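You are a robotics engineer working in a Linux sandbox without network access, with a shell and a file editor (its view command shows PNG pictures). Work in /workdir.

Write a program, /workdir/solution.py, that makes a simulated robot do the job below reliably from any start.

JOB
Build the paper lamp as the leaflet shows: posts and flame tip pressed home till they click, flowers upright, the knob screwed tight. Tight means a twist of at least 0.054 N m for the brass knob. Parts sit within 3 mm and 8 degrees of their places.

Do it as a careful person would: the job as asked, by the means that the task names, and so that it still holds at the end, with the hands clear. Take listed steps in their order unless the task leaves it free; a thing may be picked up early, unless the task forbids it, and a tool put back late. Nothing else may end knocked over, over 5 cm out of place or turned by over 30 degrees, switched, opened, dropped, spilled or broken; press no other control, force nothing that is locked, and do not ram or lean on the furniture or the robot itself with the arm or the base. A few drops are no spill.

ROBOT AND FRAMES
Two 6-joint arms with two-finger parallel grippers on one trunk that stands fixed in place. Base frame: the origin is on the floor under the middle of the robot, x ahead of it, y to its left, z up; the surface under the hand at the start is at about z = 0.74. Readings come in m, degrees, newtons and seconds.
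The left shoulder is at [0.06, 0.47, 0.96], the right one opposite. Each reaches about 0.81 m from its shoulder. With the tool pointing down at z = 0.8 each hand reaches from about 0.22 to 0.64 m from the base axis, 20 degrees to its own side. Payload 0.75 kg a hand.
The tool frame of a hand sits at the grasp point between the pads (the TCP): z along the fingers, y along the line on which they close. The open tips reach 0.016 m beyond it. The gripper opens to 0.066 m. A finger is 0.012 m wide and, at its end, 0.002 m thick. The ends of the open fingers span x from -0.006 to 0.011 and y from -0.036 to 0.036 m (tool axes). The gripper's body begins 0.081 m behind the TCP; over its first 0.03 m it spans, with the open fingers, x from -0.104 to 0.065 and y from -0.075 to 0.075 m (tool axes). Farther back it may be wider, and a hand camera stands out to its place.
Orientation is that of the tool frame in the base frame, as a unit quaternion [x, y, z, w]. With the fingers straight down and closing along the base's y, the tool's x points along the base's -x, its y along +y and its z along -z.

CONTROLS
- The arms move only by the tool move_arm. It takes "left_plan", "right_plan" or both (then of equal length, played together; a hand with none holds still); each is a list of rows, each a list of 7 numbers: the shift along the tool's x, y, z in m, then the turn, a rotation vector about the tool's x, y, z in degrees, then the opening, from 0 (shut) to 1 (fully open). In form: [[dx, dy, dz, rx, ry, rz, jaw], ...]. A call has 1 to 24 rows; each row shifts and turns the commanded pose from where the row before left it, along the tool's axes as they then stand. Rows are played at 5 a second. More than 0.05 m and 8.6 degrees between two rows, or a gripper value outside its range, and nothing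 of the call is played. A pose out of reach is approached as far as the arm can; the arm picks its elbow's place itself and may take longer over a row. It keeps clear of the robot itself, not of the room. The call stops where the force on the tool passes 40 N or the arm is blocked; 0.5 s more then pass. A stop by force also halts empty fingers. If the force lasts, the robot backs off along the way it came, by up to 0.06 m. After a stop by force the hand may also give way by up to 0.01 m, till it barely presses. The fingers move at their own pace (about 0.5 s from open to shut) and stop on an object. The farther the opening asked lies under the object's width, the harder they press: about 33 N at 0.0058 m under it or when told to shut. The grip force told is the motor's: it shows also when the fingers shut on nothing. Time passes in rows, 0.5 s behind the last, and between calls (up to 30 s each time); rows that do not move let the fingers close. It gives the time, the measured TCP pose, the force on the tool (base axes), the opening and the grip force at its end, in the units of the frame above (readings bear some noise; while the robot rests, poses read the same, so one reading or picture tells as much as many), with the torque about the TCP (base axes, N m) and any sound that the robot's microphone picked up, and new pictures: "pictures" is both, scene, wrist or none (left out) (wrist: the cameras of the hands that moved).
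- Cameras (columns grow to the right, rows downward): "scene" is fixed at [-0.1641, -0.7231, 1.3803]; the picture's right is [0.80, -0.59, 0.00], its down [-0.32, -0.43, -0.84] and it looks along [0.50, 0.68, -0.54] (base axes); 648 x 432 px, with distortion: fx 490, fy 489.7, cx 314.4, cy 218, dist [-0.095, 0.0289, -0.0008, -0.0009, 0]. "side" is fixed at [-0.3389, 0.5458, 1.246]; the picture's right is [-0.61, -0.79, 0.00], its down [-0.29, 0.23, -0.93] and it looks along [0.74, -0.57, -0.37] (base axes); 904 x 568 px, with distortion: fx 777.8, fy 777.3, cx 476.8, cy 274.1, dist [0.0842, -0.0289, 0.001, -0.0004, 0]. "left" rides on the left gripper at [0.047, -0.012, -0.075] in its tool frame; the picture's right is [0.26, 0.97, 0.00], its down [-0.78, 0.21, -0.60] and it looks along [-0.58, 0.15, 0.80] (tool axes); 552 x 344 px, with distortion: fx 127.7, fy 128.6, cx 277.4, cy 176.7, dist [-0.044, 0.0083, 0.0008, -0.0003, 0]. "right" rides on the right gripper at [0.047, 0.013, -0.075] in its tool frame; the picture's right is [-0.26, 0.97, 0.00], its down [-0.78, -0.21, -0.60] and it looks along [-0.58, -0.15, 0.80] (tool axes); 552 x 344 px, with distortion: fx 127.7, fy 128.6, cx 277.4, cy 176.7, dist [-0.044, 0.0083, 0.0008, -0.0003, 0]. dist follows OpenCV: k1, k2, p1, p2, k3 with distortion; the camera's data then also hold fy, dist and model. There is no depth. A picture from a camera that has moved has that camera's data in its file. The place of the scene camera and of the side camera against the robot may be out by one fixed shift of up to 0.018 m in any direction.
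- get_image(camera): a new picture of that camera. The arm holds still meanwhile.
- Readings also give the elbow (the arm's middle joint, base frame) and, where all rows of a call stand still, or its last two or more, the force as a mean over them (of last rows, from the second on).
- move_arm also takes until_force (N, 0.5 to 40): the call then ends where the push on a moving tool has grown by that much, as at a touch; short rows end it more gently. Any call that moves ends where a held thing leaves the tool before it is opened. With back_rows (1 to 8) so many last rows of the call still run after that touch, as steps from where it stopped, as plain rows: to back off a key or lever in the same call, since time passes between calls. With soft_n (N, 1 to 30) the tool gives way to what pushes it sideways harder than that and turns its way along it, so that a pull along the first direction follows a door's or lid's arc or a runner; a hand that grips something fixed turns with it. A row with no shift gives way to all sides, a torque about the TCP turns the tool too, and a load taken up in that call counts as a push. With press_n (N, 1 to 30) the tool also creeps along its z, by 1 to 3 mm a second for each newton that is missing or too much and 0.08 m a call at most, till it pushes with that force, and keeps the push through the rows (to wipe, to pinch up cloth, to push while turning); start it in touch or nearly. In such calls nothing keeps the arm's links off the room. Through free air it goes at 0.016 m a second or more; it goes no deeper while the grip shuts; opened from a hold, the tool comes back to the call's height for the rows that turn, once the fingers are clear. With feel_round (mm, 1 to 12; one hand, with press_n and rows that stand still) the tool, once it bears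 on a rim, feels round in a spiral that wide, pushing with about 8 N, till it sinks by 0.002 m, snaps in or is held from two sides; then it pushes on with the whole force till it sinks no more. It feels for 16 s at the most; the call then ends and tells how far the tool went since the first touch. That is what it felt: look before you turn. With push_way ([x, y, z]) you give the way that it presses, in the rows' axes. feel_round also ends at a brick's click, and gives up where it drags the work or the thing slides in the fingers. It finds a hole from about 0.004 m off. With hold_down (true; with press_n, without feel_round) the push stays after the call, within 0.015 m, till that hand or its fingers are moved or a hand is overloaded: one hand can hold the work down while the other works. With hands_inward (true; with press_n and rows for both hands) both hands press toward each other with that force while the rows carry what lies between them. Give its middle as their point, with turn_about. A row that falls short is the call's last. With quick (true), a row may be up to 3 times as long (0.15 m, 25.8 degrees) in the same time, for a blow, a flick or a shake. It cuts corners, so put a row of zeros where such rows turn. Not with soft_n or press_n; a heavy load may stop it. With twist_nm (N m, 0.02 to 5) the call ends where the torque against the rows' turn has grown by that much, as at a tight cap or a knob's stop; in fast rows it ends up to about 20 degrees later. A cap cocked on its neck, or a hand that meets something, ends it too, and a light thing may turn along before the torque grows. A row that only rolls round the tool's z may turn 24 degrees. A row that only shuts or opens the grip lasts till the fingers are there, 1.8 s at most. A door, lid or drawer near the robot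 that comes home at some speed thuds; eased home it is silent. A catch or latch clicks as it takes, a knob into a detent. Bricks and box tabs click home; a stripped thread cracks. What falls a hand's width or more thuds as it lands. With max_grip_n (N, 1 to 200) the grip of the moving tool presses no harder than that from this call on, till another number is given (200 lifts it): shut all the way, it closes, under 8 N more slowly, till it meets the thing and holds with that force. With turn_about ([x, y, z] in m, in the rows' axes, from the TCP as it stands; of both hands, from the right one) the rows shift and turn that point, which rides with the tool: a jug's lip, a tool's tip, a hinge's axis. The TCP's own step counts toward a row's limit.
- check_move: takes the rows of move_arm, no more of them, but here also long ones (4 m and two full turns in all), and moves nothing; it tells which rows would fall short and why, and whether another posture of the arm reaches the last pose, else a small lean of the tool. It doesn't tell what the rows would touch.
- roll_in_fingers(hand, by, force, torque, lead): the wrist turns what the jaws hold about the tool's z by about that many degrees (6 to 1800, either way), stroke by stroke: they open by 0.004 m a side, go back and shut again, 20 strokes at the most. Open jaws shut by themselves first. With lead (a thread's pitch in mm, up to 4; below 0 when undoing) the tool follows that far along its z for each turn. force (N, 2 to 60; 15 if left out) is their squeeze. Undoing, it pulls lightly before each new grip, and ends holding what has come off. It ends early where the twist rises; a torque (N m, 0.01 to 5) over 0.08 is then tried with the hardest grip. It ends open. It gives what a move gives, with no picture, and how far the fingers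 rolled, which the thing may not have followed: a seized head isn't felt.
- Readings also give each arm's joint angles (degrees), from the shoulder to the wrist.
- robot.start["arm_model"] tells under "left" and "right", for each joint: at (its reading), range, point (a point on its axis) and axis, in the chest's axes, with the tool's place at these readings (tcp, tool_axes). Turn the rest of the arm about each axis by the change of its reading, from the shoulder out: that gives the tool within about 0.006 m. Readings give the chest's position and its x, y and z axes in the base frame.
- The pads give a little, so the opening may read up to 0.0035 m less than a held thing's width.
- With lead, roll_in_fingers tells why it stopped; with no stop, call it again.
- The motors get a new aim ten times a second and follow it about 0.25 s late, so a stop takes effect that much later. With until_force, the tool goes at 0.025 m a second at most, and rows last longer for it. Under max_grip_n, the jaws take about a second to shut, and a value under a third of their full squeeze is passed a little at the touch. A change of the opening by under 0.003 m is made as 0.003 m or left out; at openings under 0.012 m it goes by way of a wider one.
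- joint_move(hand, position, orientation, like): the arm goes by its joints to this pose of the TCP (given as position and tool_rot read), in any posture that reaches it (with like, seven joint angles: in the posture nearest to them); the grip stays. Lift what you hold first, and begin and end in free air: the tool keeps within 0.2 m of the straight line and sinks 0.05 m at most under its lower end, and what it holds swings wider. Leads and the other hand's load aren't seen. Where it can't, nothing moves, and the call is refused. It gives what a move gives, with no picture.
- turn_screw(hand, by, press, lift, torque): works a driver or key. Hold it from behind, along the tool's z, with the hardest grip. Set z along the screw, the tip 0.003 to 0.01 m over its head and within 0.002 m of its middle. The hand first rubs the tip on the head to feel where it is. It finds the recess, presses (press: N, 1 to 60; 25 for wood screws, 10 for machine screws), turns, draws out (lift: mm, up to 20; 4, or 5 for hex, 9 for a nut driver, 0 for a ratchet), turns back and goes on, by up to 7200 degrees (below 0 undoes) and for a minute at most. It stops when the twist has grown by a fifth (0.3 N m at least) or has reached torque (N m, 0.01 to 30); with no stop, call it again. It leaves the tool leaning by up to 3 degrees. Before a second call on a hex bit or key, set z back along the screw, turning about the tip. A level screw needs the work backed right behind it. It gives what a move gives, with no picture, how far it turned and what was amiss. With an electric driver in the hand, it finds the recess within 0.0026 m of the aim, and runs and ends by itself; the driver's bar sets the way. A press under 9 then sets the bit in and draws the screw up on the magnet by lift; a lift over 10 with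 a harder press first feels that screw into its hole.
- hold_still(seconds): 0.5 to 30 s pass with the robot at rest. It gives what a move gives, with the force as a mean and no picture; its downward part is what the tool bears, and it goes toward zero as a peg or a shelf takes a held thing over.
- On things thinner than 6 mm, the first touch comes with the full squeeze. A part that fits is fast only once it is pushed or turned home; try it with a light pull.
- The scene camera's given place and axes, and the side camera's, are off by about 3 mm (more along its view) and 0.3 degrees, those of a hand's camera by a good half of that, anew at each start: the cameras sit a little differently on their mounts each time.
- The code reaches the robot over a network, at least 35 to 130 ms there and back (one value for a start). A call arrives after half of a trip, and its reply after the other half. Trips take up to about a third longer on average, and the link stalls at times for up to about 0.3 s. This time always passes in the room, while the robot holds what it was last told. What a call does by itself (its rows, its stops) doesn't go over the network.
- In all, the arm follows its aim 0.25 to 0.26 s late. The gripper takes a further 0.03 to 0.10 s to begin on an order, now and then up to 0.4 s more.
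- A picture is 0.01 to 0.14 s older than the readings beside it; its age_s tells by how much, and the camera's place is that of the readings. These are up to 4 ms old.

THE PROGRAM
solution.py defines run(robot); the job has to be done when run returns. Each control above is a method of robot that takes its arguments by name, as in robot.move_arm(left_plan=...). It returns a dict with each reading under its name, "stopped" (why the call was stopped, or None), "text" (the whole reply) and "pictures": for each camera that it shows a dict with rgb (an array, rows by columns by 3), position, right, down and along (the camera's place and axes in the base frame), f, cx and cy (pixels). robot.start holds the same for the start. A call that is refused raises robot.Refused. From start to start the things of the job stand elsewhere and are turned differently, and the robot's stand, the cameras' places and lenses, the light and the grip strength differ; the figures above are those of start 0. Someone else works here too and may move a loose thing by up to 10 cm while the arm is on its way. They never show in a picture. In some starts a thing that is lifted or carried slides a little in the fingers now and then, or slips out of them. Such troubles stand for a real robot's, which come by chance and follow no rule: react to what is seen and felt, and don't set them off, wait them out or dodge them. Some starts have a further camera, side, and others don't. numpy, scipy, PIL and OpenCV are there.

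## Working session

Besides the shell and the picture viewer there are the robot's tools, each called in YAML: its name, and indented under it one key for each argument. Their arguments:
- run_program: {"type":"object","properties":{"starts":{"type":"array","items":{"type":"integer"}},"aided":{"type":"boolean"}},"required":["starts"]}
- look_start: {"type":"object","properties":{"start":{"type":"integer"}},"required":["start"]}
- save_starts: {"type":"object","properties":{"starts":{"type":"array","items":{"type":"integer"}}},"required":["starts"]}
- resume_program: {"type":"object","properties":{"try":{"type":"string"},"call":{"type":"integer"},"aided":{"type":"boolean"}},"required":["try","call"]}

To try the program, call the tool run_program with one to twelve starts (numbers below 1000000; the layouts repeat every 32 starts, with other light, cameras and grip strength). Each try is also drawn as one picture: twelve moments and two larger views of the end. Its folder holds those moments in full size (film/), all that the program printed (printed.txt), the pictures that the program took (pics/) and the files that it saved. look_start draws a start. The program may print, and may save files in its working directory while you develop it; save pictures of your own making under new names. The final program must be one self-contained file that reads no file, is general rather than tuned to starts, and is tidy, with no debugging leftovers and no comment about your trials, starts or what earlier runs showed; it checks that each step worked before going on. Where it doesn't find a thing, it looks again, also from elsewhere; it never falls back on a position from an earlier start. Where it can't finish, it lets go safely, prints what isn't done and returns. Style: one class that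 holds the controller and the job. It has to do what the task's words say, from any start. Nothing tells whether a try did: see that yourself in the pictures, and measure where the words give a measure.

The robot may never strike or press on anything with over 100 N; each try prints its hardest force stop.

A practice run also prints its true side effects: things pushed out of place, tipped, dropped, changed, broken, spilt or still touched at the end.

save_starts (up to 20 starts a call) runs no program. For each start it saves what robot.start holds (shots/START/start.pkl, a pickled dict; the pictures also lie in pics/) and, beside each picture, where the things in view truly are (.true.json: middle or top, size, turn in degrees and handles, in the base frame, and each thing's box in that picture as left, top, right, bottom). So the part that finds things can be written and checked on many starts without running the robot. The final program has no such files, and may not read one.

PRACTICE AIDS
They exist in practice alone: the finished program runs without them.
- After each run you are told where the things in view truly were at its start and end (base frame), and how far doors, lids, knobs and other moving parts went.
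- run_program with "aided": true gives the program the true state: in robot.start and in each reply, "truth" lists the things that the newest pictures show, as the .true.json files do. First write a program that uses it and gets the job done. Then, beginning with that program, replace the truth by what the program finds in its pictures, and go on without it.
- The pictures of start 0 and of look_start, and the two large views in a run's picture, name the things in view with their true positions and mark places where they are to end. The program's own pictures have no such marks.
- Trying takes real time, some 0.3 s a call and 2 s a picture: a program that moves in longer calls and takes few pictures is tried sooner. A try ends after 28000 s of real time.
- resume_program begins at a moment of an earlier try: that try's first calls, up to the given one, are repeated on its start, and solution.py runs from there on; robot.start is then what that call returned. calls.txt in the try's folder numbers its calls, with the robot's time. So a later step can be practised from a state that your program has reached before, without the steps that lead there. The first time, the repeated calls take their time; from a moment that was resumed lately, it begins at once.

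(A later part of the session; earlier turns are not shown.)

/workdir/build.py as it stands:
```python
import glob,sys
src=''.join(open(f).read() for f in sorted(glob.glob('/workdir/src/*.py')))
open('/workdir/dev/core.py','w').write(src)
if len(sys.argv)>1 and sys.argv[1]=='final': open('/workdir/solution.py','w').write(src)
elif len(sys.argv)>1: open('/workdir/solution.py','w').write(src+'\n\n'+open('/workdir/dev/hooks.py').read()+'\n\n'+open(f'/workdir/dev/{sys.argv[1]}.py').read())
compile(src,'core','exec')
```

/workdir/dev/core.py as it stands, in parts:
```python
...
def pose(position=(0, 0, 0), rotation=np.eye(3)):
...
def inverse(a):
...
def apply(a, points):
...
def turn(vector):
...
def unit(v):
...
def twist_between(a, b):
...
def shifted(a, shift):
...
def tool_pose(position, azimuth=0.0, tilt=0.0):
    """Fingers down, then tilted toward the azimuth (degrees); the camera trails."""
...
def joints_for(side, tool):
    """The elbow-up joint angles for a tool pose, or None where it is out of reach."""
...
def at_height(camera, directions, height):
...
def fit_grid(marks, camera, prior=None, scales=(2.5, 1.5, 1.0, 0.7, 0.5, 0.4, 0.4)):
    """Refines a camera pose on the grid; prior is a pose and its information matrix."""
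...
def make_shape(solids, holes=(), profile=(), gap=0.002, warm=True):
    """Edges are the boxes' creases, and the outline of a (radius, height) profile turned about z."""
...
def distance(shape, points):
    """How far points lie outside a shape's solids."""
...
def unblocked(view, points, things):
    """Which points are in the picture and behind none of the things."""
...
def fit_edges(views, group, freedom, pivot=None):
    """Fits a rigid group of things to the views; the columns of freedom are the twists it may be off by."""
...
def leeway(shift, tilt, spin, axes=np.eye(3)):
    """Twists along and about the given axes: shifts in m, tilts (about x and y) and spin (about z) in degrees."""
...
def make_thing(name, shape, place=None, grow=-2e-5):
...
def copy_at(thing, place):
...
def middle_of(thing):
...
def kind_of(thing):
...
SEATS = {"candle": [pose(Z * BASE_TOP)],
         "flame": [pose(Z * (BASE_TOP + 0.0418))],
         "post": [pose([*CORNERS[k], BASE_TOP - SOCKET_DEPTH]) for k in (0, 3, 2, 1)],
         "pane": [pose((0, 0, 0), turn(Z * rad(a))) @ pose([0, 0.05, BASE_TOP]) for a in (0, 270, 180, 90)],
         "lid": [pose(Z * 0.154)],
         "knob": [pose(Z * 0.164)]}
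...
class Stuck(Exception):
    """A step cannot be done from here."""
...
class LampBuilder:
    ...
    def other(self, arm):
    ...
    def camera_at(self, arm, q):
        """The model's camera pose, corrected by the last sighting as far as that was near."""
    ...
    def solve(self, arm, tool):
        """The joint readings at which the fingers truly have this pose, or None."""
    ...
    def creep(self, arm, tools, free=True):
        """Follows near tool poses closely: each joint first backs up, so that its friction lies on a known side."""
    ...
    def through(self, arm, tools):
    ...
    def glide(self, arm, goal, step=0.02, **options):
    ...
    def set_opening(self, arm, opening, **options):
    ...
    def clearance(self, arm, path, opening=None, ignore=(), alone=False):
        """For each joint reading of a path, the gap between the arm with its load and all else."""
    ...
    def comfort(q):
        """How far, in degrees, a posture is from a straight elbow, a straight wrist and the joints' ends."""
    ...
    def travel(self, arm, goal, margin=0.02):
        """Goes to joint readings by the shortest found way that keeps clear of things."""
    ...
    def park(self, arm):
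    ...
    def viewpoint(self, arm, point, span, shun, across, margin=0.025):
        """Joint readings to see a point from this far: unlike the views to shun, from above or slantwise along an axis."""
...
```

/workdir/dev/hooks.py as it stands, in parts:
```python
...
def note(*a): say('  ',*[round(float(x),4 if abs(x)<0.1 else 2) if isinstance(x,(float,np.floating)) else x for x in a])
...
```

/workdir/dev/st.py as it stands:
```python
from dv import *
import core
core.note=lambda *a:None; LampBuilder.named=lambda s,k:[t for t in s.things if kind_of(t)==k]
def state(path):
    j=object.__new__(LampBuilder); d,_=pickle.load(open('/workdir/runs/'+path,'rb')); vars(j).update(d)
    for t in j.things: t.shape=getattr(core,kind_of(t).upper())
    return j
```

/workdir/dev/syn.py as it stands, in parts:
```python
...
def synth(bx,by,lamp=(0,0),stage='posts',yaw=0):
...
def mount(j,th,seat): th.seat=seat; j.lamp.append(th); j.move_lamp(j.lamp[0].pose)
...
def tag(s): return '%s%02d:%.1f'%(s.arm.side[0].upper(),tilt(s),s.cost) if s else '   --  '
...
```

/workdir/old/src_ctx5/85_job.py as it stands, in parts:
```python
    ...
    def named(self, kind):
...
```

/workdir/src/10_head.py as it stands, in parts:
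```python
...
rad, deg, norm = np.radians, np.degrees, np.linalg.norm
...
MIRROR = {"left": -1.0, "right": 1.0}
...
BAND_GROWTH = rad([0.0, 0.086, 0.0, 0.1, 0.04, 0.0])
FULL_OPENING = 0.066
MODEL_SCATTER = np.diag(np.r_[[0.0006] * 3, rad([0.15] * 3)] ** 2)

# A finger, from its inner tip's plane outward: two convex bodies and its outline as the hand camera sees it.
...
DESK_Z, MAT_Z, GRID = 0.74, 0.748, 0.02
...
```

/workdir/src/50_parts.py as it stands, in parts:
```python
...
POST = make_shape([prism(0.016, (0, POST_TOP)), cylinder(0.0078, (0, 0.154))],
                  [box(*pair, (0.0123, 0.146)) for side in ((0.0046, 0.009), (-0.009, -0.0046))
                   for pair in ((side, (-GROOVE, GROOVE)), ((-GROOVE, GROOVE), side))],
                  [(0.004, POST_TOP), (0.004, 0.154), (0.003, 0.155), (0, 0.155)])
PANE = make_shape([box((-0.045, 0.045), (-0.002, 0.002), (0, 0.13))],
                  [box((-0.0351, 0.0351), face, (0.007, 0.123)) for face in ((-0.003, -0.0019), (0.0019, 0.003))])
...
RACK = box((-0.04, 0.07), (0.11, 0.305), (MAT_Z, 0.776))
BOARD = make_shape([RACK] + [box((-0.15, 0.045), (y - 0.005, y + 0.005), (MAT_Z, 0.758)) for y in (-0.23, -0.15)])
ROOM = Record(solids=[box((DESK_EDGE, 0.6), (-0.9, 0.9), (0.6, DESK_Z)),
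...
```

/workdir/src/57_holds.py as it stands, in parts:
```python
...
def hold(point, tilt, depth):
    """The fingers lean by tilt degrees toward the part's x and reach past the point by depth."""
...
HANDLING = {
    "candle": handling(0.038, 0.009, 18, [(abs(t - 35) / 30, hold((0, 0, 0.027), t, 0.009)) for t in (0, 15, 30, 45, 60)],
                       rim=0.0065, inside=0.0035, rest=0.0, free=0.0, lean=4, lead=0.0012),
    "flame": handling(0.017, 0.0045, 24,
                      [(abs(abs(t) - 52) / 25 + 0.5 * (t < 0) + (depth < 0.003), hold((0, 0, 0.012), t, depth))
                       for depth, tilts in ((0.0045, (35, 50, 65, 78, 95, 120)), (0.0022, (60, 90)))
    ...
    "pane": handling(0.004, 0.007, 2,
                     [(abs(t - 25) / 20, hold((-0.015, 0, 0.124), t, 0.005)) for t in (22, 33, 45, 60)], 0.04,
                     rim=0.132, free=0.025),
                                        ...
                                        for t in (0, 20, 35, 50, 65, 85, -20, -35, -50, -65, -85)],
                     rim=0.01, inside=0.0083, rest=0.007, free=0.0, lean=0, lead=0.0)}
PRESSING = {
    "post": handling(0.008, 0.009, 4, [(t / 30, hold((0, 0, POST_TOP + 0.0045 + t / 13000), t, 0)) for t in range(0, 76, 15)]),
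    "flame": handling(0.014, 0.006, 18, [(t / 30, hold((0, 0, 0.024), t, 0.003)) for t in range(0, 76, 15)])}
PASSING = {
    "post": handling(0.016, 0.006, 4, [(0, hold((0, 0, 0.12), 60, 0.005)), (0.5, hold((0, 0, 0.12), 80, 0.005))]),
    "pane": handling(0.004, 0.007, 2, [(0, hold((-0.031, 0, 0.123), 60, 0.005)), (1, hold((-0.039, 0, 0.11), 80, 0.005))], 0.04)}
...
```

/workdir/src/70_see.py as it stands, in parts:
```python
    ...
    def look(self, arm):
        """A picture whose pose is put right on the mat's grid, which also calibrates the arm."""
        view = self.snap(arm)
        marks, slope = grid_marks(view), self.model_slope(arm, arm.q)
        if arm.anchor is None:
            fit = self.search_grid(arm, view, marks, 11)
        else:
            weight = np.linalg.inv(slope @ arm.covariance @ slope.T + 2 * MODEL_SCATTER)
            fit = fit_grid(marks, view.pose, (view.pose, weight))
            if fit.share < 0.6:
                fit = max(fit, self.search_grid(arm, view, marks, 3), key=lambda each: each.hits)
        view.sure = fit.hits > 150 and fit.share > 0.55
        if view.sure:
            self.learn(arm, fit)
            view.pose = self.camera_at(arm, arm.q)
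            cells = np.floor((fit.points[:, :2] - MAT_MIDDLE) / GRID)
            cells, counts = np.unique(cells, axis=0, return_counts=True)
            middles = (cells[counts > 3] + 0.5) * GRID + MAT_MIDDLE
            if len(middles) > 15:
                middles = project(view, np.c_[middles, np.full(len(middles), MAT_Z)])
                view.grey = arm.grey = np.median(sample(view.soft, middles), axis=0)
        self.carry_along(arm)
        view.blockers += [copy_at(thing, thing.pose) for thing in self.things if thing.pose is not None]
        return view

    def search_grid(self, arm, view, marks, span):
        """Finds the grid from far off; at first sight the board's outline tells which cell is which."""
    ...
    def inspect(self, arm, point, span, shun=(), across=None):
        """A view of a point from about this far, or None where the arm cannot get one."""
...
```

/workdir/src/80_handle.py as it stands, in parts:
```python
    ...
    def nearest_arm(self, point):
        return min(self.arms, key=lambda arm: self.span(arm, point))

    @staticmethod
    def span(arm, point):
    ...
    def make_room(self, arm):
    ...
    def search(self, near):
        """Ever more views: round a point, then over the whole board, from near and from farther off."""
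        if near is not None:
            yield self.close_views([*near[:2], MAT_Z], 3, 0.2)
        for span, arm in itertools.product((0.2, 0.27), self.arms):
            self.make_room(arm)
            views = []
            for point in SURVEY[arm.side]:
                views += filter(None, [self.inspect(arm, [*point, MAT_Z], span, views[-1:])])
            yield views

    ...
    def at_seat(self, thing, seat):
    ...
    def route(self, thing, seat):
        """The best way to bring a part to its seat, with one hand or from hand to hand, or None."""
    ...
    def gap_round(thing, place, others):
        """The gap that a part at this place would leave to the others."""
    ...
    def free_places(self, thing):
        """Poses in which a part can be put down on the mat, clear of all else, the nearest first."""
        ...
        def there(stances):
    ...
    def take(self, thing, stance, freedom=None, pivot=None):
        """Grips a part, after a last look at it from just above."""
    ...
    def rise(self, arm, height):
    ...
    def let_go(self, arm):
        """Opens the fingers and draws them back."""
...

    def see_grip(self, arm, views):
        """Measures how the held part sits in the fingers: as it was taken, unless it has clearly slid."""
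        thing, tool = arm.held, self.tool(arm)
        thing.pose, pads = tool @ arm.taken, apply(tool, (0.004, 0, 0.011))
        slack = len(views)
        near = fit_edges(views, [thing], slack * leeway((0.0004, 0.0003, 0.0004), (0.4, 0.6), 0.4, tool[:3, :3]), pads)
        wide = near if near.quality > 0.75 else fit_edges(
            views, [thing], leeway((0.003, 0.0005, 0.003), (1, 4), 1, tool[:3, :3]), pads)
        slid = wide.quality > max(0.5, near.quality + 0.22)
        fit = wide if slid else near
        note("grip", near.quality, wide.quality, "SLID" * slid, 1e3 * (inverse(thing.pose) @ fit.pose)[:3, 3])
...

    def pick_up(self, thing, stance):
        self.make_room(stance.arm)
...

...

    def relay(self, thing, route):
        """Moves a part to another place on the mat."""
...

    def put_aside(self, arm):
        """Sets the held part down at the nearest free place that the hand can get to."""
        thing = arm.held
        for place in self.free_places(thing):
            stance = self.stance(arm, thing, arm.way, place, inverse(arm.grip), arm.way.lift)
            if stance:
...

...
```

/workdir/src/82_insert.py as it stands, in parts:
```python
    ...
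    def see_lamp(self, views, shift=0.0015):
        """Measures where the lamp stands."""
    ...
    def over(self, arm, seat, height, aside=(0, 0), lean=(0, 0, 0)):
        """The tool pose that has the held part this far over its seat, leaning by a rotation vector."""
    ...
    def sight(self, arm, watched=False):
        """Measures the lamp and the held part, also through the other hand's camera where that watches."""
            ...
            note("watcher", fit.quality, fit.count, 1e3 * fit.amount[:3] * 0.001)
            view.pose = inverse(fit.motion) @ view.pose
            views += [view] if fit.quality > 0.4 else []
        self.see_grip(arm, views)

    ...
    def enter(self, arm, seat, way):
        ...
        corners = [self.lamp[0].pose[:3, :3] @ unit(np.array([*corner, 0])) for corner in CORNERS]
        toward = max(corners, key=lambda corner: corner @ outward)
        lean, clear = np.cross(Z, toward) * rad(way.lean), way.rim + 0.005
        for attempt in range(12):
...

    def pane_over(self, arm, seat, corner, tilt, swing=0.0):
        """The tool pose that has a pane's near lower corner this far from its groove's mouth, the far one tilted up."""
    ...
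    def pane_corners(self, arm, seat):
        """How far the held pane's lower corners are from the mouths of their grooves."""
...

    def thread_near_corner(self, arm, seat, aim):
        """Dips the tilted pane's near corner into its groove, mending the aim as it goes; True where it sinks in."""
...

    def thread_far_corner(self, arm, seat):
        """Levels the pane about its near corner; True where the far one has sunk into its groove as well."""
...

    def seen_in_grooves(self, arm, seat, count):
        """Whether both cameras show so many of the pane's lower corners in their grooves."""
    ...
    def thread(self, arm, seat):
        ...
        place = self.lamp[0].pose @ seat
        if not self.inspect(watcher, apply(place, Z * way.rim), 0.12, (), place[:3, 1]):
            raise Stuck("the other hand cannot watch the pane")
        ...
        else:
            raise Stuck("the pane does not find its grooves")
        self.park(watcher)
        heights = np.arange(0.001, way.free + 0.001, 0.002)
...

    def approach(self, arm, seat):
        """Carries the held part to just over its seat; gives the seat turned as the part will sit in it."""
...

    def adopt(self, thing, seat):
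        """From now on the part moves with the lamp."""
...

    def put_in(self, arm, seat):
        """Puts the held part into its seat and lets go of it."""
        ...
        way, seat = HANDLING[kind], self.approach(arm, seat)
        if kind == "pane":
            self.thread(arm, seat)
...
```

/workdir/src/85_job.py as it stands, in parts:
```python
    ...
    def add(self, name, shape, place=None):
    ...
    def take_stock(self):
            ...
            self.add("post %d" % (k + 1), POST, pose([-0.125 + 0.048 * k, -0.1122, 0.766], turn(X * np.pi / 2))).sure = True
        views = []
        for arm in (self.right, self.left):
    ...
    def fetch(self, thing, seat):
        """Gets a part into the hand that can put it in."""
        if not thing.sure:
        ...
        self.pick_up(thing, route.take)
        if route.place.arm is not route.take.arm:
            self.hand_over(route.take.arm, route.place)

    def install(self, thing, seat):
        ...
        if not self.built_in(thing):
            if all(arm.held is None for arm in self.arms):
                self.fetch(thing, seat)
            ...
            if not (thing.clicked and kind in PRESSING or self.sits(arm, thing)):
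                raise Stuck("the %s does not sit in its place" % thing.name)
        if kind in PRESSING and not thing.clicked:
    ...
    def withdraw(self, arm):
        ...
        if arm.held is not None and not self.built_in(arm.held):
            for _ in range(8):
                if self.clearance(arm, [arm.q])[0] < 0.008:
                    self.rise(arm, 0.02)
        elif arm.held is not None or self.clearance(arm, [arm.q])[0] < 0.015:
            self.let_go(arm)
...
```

```bash
cd /workdir && cat > sub.py <<'E'
import os
def path(f): return f if f.startswith('/') else '/workdir/'+f if os.path.exists('/workdir/'+f) else '/workdir/src/'+f
def sub(f,a,b):
    s=open(path(f)).read()
    if s.count(a)!=1: print('FAILED',f,s.count(a),a[:90]); return
    open(path(f),'w').write(s.replace(a,b))
def between(f,a,b,new):
    """replaces from the start of a up to (not including) b"""
    s=open(path(f)).read()
    if s.count(a)!=1 or b not in s[s.index(a):]: print('FAILED',f,s.count(a),a[:90]); return
    i=s.index(a); k=s.index(b,i); open(path(f),'w').write(s[:i]+new+s[k:])
E
cat > /tmp/p.py <<'E'
from sub import *
between('70_see.py','''            weight = np.linalg.inv(slope @ arm.covariance''','''        if view.sure:''','''            cover = [make_thing(thing.name, thing.shape, thing.pose, 0.002) for thing in self.things if thing.pose is not None]
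            bare = unblocked(view, at_height(view.pose, marks.ray, MAT_Z + 0.0025), view.blockers + cover)
            marks = Record(**{key: column[bare] for key, column in vars(marks).items()})
            weight = np.linalg.inv(slope @ arm.covariance @ slope.T + 2 * MODEL_SCATTER)
            fit = fit_grid(marks, view.pose, (view.pose, weight))
            if fit.share < 0.65:
                far = self.search_grid(arm, view, marks, 3)
                fit = far if far.share > 0.7 and far.hits > 1.3 * fit.hits + 150 else fit
        view.sure = fit.hits > 100 and fit.share > 0.6
''')
sub('80_handle.py','''        return min(self.arms, key=lambda arm: self.span(arm, point))
''','''        return min(self.arms, key=lambda arm: self.span(arm, point) + (arm.held is not None))
''')
sub('80_handle.py','''itertools.product((0.2, 0.27), self.arms):''','''itertools.product((0.2, 0.27), [arm for arm in self.arms if arm.held is None]):''')
sub('10_head.py','''FULL_OPENING = 0.066
''','''FULL_OPENING = 0.066
PADS = np.array([0.004, 0.0, 0.011])  # where the fingers bear on a part, in the tool frame
''')
sub('80_handle.py','''tool @ arm.taken, apply(tool, (0.004, 0, 0.011))''','''tool @ arm.taken, apply(tool, PADS)''')
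sub('80_handle.py','''    def see_grip(self, arm, views):
''','''    def see_slide(self, arm, view):
        """Measures how far the held part has slid and swung between the pads, in a view of the other hand's camera."""
        tool, fits = self.tool(arm), []
        pads, freedom = apply(tool, PADS), leeway((0.003, 0, 0.003), (0, 3), 0, tool[:3, :3])
        for swing in (0, 10, -10, 20, -20, 30, -30, 40, -40):
            guess = tool @ pose(PADS, turn(Y * rad(swing))) @ pose(-PADS) @ arm.taken
            fits.append(fit_edges([view], [copy_at(arm.held, guess)], freedom, pads))
            if fits[-1].quality > 0.8:
                break
        best = max(fits, key=lambda fit: fit.quality * fit.count)
        note("swing", best.quality, best.count, (twist_between(np.eye(4), inverse(tool @ arm.taken) @ best.pose) * [1e3, 0, 1e3, 0, 57.3, 0])[::2])
        if best.quality > 0.55:
            arm.taken = inverse(tool) @ best.pose

    def see_grip(self, arm, views):
''')
between('80_handle.py','    def pick_up(','    def relay(','''    def lift_clear(self, arm):
        for _ in range(8):
            if self.clearance(arm, [arm.q])[0] < 0.008:
                self.rise(arm, 0.02)

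    def pick_up(self, thing, stance):
        self.make_room(stance.arm)
        self.take(thing, stance)
        self.rise(stance.arm, stance.way.lift)
        if self.gap_round(thing, thing.pose, self.lamp) < 0.003:
            self.lift_clear(stance.arm)
        self.see_grip(stance.arm, [self.look(stance.arm)])

    def show(self, giver):
        """Holds a part upright in front of the robot, where the other hand's camera sees how it sits in the fingers."""
        thing, taker = giver.held, self.other(giver)
        meeting = pose(giver.errors[12:] + [0.27, 0, 0.94], turn(Z * MIRROR[giver.side] * np.pi / 2))
        self.park(taker)
        self.travel(giver, self.through(giver, [meeting @ inverse(giver.grip)])[0])
        views = [self.look(giver)]
        self.set_opening(taker, FULL_OPENING)
        views += filter(None, [self.inspect(taker, apply(thing.pose, Z * 0.09), 0.15, (), thing.pose[:3, 1])])
        if len(views) > 1:
            self.see_slide(giver, views[1])
        self.see_grip(giver, views)

    def hand_over(self, giver, choices):
        """The other hand takes the part from the far side, with the first of these ways and holds that has room."""
        thing, taker, spin = giver.held, self.other(giver), pose((0, 0, 0), turn(Z * np.pi))
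        self.show(giver)
        stances, giver.held = [], None
        try:
            for way, grasp in choices:
                path = [self.solve(taker, thing.pose @ spin @ grasp @ pose(-Z * back)) for back in (0, 0.02, 0.04)]
                if all(q is not None for q in path) and self.clearance(taker, path, way.opening, [thing]).min() > 0.002:
                    stances.append(Record(arm=taker, way=way, spin=spin, grasp=grasp, path=path))
            freedom = leeway((0.0007, 0.003, 0.0007), (1, 0.3), 2, thing.pose[:3, :3])
            self.take(thing, self.best(stances, thing), freedom, apply(self.tool(giver), PADS))
        finally:
            giver.held = None if taker.held else thing
        self.let_go(giver)
        self.park(giver)
        self.see_grip(taker, [self.look(taker)])

''')
sub('82_insert.py','''            view.pose = inverse(fit.motion) @ view.pose
            views += [view] if fit.quality > 0.4 else []
''','''            view.pose = inverse(fit.motion) @ view.pose if fit.quality > 0.4 else view.pose
            self.see_slide(arm, view)
            views.append(view)
''')
sub('82_insert.py','''        toward = max(corners, key=lambda corner: corner @ outward)
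''','''        toward = max(corners, key=lambda corner: corner @ outward - sum(
            self.solve(arm, self.over(arm, seat, height, lean=np.cross(Z, corner) * rad(way.lean + 2))) is None
            for height in (0, way.rim + 0.012)))
''')
between('82_insert.py','    def thread_near_corner','    def thread_far_corner','''    def hover(self, arm, seat):
        """Holds the tilted pane over its near groove; True where the cameras then show it there."""
        self.creep(arm, [self.pane_over(arm, seat, Z * height, 5) for height in np.linspace(0.021, 0.015, 4)])
        self.sight(arm, True)
        return norm(self.pane_corners(arm, seat)[0] - Z * 0.015) < 0.004

    def thread_near_corner(self, arm, seat, aim, spread):
        """Dips the tilted pane's near corner into its groove, and mends the aim; True where it sinks in."""
        wanted = np.array([0.0006, self.random.normal() * spread, 0.0])
        heights = np.linspace(0.013, -0.003, 8)
        self.creep(arm, [self.pane_over(arm, seat, wanted + aim + Z * height, 5) for height in heights], False)
        near = self.pane_corners(arm, seat)[0]
        note("near", 1e3 * near, 1e3 * wanted[1], 1e3 * aim)
        aim[:2] = np.clip(aim - 0.3 * (near - wanted), -0.0012, 0.0012)[:2]
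        return near[2] < -0.0012

''')
between('82_insert.py','        if not self.inspect(watcher, apply(place','        else:\n            raise Stuck("the pane does not find its grooves")','''        self.set_opening(watcher, FULL_OPENING)
        if not self.inspect(watcher, apply(place, Z * (way.rim + 0.01)), 0.12, (), place[:3, 1]):
            raise Stuck("the other hand cannot watch the pane")
        self.sight(arm, True)
        aim = np.zeros(3)
        for attempt in range(20):
            if (self.hover(arm, seat) and self.thread_near_corner(arm, seat, aim, min(attempt, 4) * 0.00015)
                    and self.seen_in_grooves(arm, seat, 1)
                    and self.thread_far_corner(arm, seat) and self.seen_in_grooves(arm, seat, 2)):
                break
            self.glide(arm, shifted(self.tool(arm), Z * (0.021 - self.pane_corners(arm, seat)[:, 2].min())), 0.005, free=False)
''')
between('82_insert.py','    def approach','    def adopt','''    def held_stance(self, arm, seat):
        """The stance in which an arm can put its part in as it holds it, or None."""
        way = HANDLING[kind_of(arm.held)]
        place, grasp = shifted(self.lamp[0].pose @ seat, Z * way.free), inverse(arm.grip)
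        if arm.way is not way or distance(arm.held.shape, apply(grasp, PADS)) > 0.002:
            return None
        return self.stance(arm, arm.held, way, place, grasp, way.rim + 0.02 - way.free)

    def sits(self, arm, thing):
        """Looks at the part last put in, from several sides; False, and the part loose again, where it is not in its place."""
        views, spin = [self.look(arm)], 2 * (len(HANDLING[kind_of(thing)].spins) < 5)
        self.lamp.pop()
        for _ in range(3):
            top = apply(self.lamp[0].pose @ thing.seat, Z * thing.shape.high[2])
            views += filter(None, [self.inspect(arm, top, 0.13, views, thing.pose[:3, 1])])
            self.see_lamp(views[-2:])
            thing.pose = self.lamp[0].pose @ thing.seat
            fit = fit_edges(views[-2:], [thing], leeway((0.001, 0.001, 0.004), 2, spin), middle_of(thing))
            off = twist_between(thing.pose, fit.pose)
            note("misfit", thing.name, fit.quality, fit.count, 1e3 * off[:3], deg(off[3:]), fit.sigma)
            if fit.quality > 0.5 and norm(off[:2]) < 0.003 and off[2] < 0.0028 and norm(off[3:]) < rad(6):
                self.lamp.append(thing)
                return True
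        thing.pose, thing.sure = fit.pose, fit.quality > 0.6
        return False

''')
between('82_insert.py','    def put_in(','        if kind == "pane":','''    def put_in(self, stance, seat):
        """Puts the held part into its seat and lets go of it."""
        arm, way, seat = stance.arm, stance.way, seat @ stance.spin
        thing, kind = arm.held, kind_of(arm.held)
        self.make_room(arm)
        self.travel(arm, stance.path[0])
        self.sight(arm)
''')
sub('85_job.py','''Gets a part into the hand that can put it in.''','''Picks a part up, after moving it to a handier place where that is needed.''')
sub('85_job.py','''        if route.place.arm is not route.take.arm:
            self.hand_over(route.take.arm, route.place)
''','''
    def get_ready(self, thing, seat):
        """Gets a part into a hand that can put it in; gives that hand's stance at the seat."""
        kind = kind_of(thing)
        for _ in range(5):
            arm = self.left if self.left.held is thing else self.right
            if arm.held is None:
                self.fetch(thing, seat)
                continue
            stance = self.held_stance(arm, seat)
            if stance:
                return stance
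            if kind in PASSING:
                stances = self.at_seat(thing, seat)
                holds = [(each.way, each.grasp) for each in stances if each.arm is not arm and each.cost < stances[0].cost + 2]
                self.hand_over(arm, holds + [(PASSING[kind], grasp) for _, grasp in PASSING[kind].holds])
            else:
                self.put_aside(arm)
        raise Stuck("the %s cannot be held so that it goes in" % thing.name)
''')
between('85_job.py','''            if all(arm.held is None for arm in self.arms):''','''                raise Stuck("the %s does not sit''','''            stance = self.get_ready(thing, seat)
            self.put_in(stance, seat)
            if not (thing.clicked and kind in PRESSING or self.sits(stance.arm, thing)):
''')
sub('85_job.py','''            for _ in range(8):
                if self.clearance(arm, [arm.q])[0] < 0.008:
                    self.rise(arm, 0.02)
''','''            self.lift_clear(arm)
''')
sub('57_holds.py','hold((-0.015, 0, 0.124), t, 0.005)','hold((-0.015, 0, 0.118), t, 0.005)')
sub('57_holds.py','''rest=0.007, free=0.0, lean=0, lead=0.0)}''','''rest=0.007, free=0.0, lean=0, lead=0.0006)}''')
E
PYTHONPATH=/workdir python3 /tmp/p.py && python3 build.py full && cat dev/syn.py
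```

```text
from st import *
def synth(bx,by,lamp=(0,0),stage='posts',yaw=0):
    j=state('021_start14/state_pane0.pkl')
    for a in j.arms:
        a.errors=np.r_[np.zeros(12),-bx,-by,0]; a.anchor=None; a.eye=a.mount.copy(); a.held=None; a.width=.066; a.jaw=1
        a.q=joints_for(a.side,tool_pose([0.24,-0.42*MIRROR[a.side],1.06]))
    j.things=[]; base=j.add('base',BASE,pose([*lamp,MAT_Z],turn(Z*rad(yaw)))); base.seat,base.ground,j.lamp=np.eye(4),MAT_Z,[base]
    for k in range(4):
        j.add('pane %d'%k,PANE,pose([0.015,0.135+0.048*k,0.75])); j.add('post %d'%k,POST,pose([-0.125+0.048*k,-0.1122,0.766],turn(X*np.pi/2)))
    for n,s in (('lid',LID),('candle',CANDLE),('flame',FLAME),('knob',KNOB)): j.add(n,s)
    return j
def mount(j,th,seat): th.seat=seat; j.lamp.append(th); j.move_lamp(j.lamp[0].pose)
def tilt(s): return round(deg(np.arccos(-s.grasp[2,2])))
def tag(s): return '%s%02d:%.1f'%(s.arm.side[0].upper(),tilt(s),s.cost) if s else '   --  '
def best(st,arm): return next((s for s in st if s.arm is arm),None)
```

```bash
cd /workdir/dev && cat > t_ho.py <<'E'
from syn import *
j=synth(.47,-.05)
for kind in ('pane','post'):
  for giver in j.arms:
    for gw in (PASSING,HANDLING):
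      for _,g in gw[kind].holds:
        th=j.named(kind)[0]; taker=j.other(giver)
        meeting=pose(giver.errors[12:]+[0.27,0,0.94],turn(Z*MIRROR[giver.side]*np.pi/2))
        taker.q=joints_for(taker.side,tool_pose([0.24,-0.42*MIRROR[taker.side],1.06])); taker.width=.066; taker.jaw=1
        q=j.solve(giver,meeting@g)
        if q is None: print(kind,giver.side,'no'); continue
        giver.q=q; giver.held=th; giver.grip=inverse(g); giver.width=.003; giver.jaw=0; th.pose=meeting
        vq=j.viewpoint(taker,apply(meeting,Z*.09),0.15,(),meeting[:3,1])
        s='none' if vq is None else unit(apply(inverse(meeting),j.camera_at(taker,vq)[:3,3])-Z*.09)
        giver.held=None; out=[]
        tw=HANDLING if gw is PASSING else PASSING
        for _,t in tw[kind].holds:
            path=[j.solve(taker,meeting@pose((0,0,0),turn(Z*np.pi))@t@pose(-Z*b)) for b in (0,.02,.04)]
            out.append('%d:%s'%(deg(np.arccos(-t[2,2]))+.5,'no' if any(q is None for q in path) else '%.1f'%(1e3*j.clearance(taker,path,tw[kind].opening,[th]).min())))
        print(kind,giver.side,gw is PASSING,int(deg(np.arccos(-g[2,2]))+.5),'comfort %.0f'%j.comfort(q),s,*out)
j=synth(.47,-.05)
for p,s in zip(j.named('post'),SEATS['post']): mount(j,p,s)
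th=j.named('pane')[0]
for seat in SEATS['pane']:
    out=[]
    for st in j.at_seat(th,seat):
        arm=st.arm; arm.held=th; arm.grip=inverse(st.grasp); hs=np.arange(0.001,0.026,0.002)
        path=[j.solve(arm,j.over(arm,seat@st.spin,h)) for h in hs]
        out.append(tag(st)+'/%d'%(1e3*min(hs[j.clearance(arm,path,st.way.opening,[th],alone=True)>0.002],default=0.099))); arm.held=None
    print(*out)
E
python3 t_ho.py
```

```text
pane left True 60 comfort 26 [-0.06 -0.94  0.35] 22:16.3 33:34.8 45:34.4 60:34.3
pane left True 80 comfort 34 [-0.06 -0.81  0.58] 22:43.0 33:42.7 45:42.7 60:42.9
pane left False 22 comfort 45 none 60:16.3 80:43.0
pane left False 33 comfort 48 none 60:34.8 80:42.7
pane left False 45 comfort 35 [ 0.79 -0.20  0.58] 60:34.4 80:42.7
pane left False 60 comfort 24 [ 0.08  0.07  0.99] 60:34.3 80:42.9
pane right True 60 comfort 26 [-0.06  0.94  0.35] 22:16.3 33:34.8 45:34.4 60:34.3
pane right True 80 comfort 34 [-0.06  0.81  0.58] 22:43.0 33:42.7 45:42.7 60:42.9
pane right False 22 comfort 45 none 60:16.3 80:43.0
pane right False 33 comfort 48 [ 0.91  0.22  0.35] 60:34.8 80:42.7
pane right False 45 comfort 35 [ 0.79  0.20  0.58] 60:34.4 80:42.7
pane right False 60 comfort 24 [ 0.08 -0.07  0.99] 60:34.3 80:42.9
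post left True 60 comfort 23 [ 0.08  0.07  0.99] 45:8.7 55:11.8 65:11.8 75:11.8 90:11.8
post left True 80 comfort 29 [ 0.62 -0.17  0.77] 45:8.7 55:11.8 65:11.8 75:11.8 90:11.8
post left False 45 comfort 27 [ 0.79 -0.20  0.58] 60:9.3 80:9.0
post left False 55 comfort 21 [ 0.62 -0.17  0.77] 60:11.8 80:11.8
post left False 65 comfort 21 [ 0.62 -0.17  0.77] 60:11.8 80:11.8
post left False 75 comfort 28 [-0.06 -0.81  0.58] 60:11.8 80:11.8
post left False 90 comfort 20 [-0.06 -0.81  0.58] 60:11.8 80:11.8
post right True 60 comfort 23 [ 0.08 -0.07  0.99] 45:8.7 55:11.8 65:11.8 75:11.8 90:11.8
post right True 80 comfort 29 [ 0.08 -0.07  0.99] 45:8.7 55:11.8 65:11.8 75:11.8 90:11.8
post right False 45 comfort 27 [ 0.79  0.20  0.58] 60:9.3 80:9.0
post right False 55 comfort 21 [ 0.79  0.20  0.58] 60:11.8 80:11.8
post right False 65 comfort 21 [ 0.08 -0.07  0.99] 60:11.8 80:11.8
post right False 75 comfort 28 [-0.06  0.81  0.58] 60:11.8 80:11.8
post right False 90 comfort 20 [-0.06  0.81  0.58] 60:11.8 80:11.8
R45:0.7/1 L45:0.7/1 R60:1.2/13 L60:1.2/13
R45:0.7/1 R60:1.2/13 L60:2.0/13
R22:0.2/1 R33:0.4/1 R45:0.7/1 R60:1.2/13
R22:0.2/1 R33:0.4/1 L45:0.7/1 R45:0.7/1 L33:1.1/1 L60:1.2/13 R60:1.2/13
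```

```bash
cd /workdir && cat > /tmp/p.py <<'E'
from sub import *
sub('80_handle.py','''        if best.quality > 0.55:
            arm.taken''','''        if best.quality > 0.55 and abs(unit(view.pose[:3, 3] - middle_of(arm.held)) @ tool[:3, 1]) > 0.4:
            arm.taken''')
sub('80_handle.py','''        """Sets the held part down at the nearest free place that the hand can get to."""
        thing = arm.held
        for place in self.free_places(thing):
''','''        """Sets the held part down at the nearest free place that the hand can get to; a pane goes back into the rack."""
        thing = arm.held
        slots = [slot for slot in SLOTS if self.gap_round(thing, slot, self.things) > 0.01]
        for place in slots if kind_of(thing) == "pane" else self.free_places(thing):
''')
sub('50_parts.py','''BOARD = make_shape(''','''SLOTS = [pose([0.015, 0.135 + 0.048 * k, 0.75]) for k in range(4)]
BEDS = [pose([-0.125 + 0.048 * k, -0.1122, 0.766], turn(X * np.pi / 2)) for k in range(4)]
BOARD = make_shape(''')
between('85_job.py','''        for k in range(4):
            self.add("pane''','''        views = []''','''        for count, (slot, bed) in enumerate(zip(SLOTS, BEDS), 1):
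            self.add("pane %d" % count, PANE, slot).sure = True
            self.add("post %d" % count, POST, bed).sure = True
''')
E
PYTHONPATH=/workdir python3 /tmp/p.py && python3 build.py full
```

```text
(no output)
```

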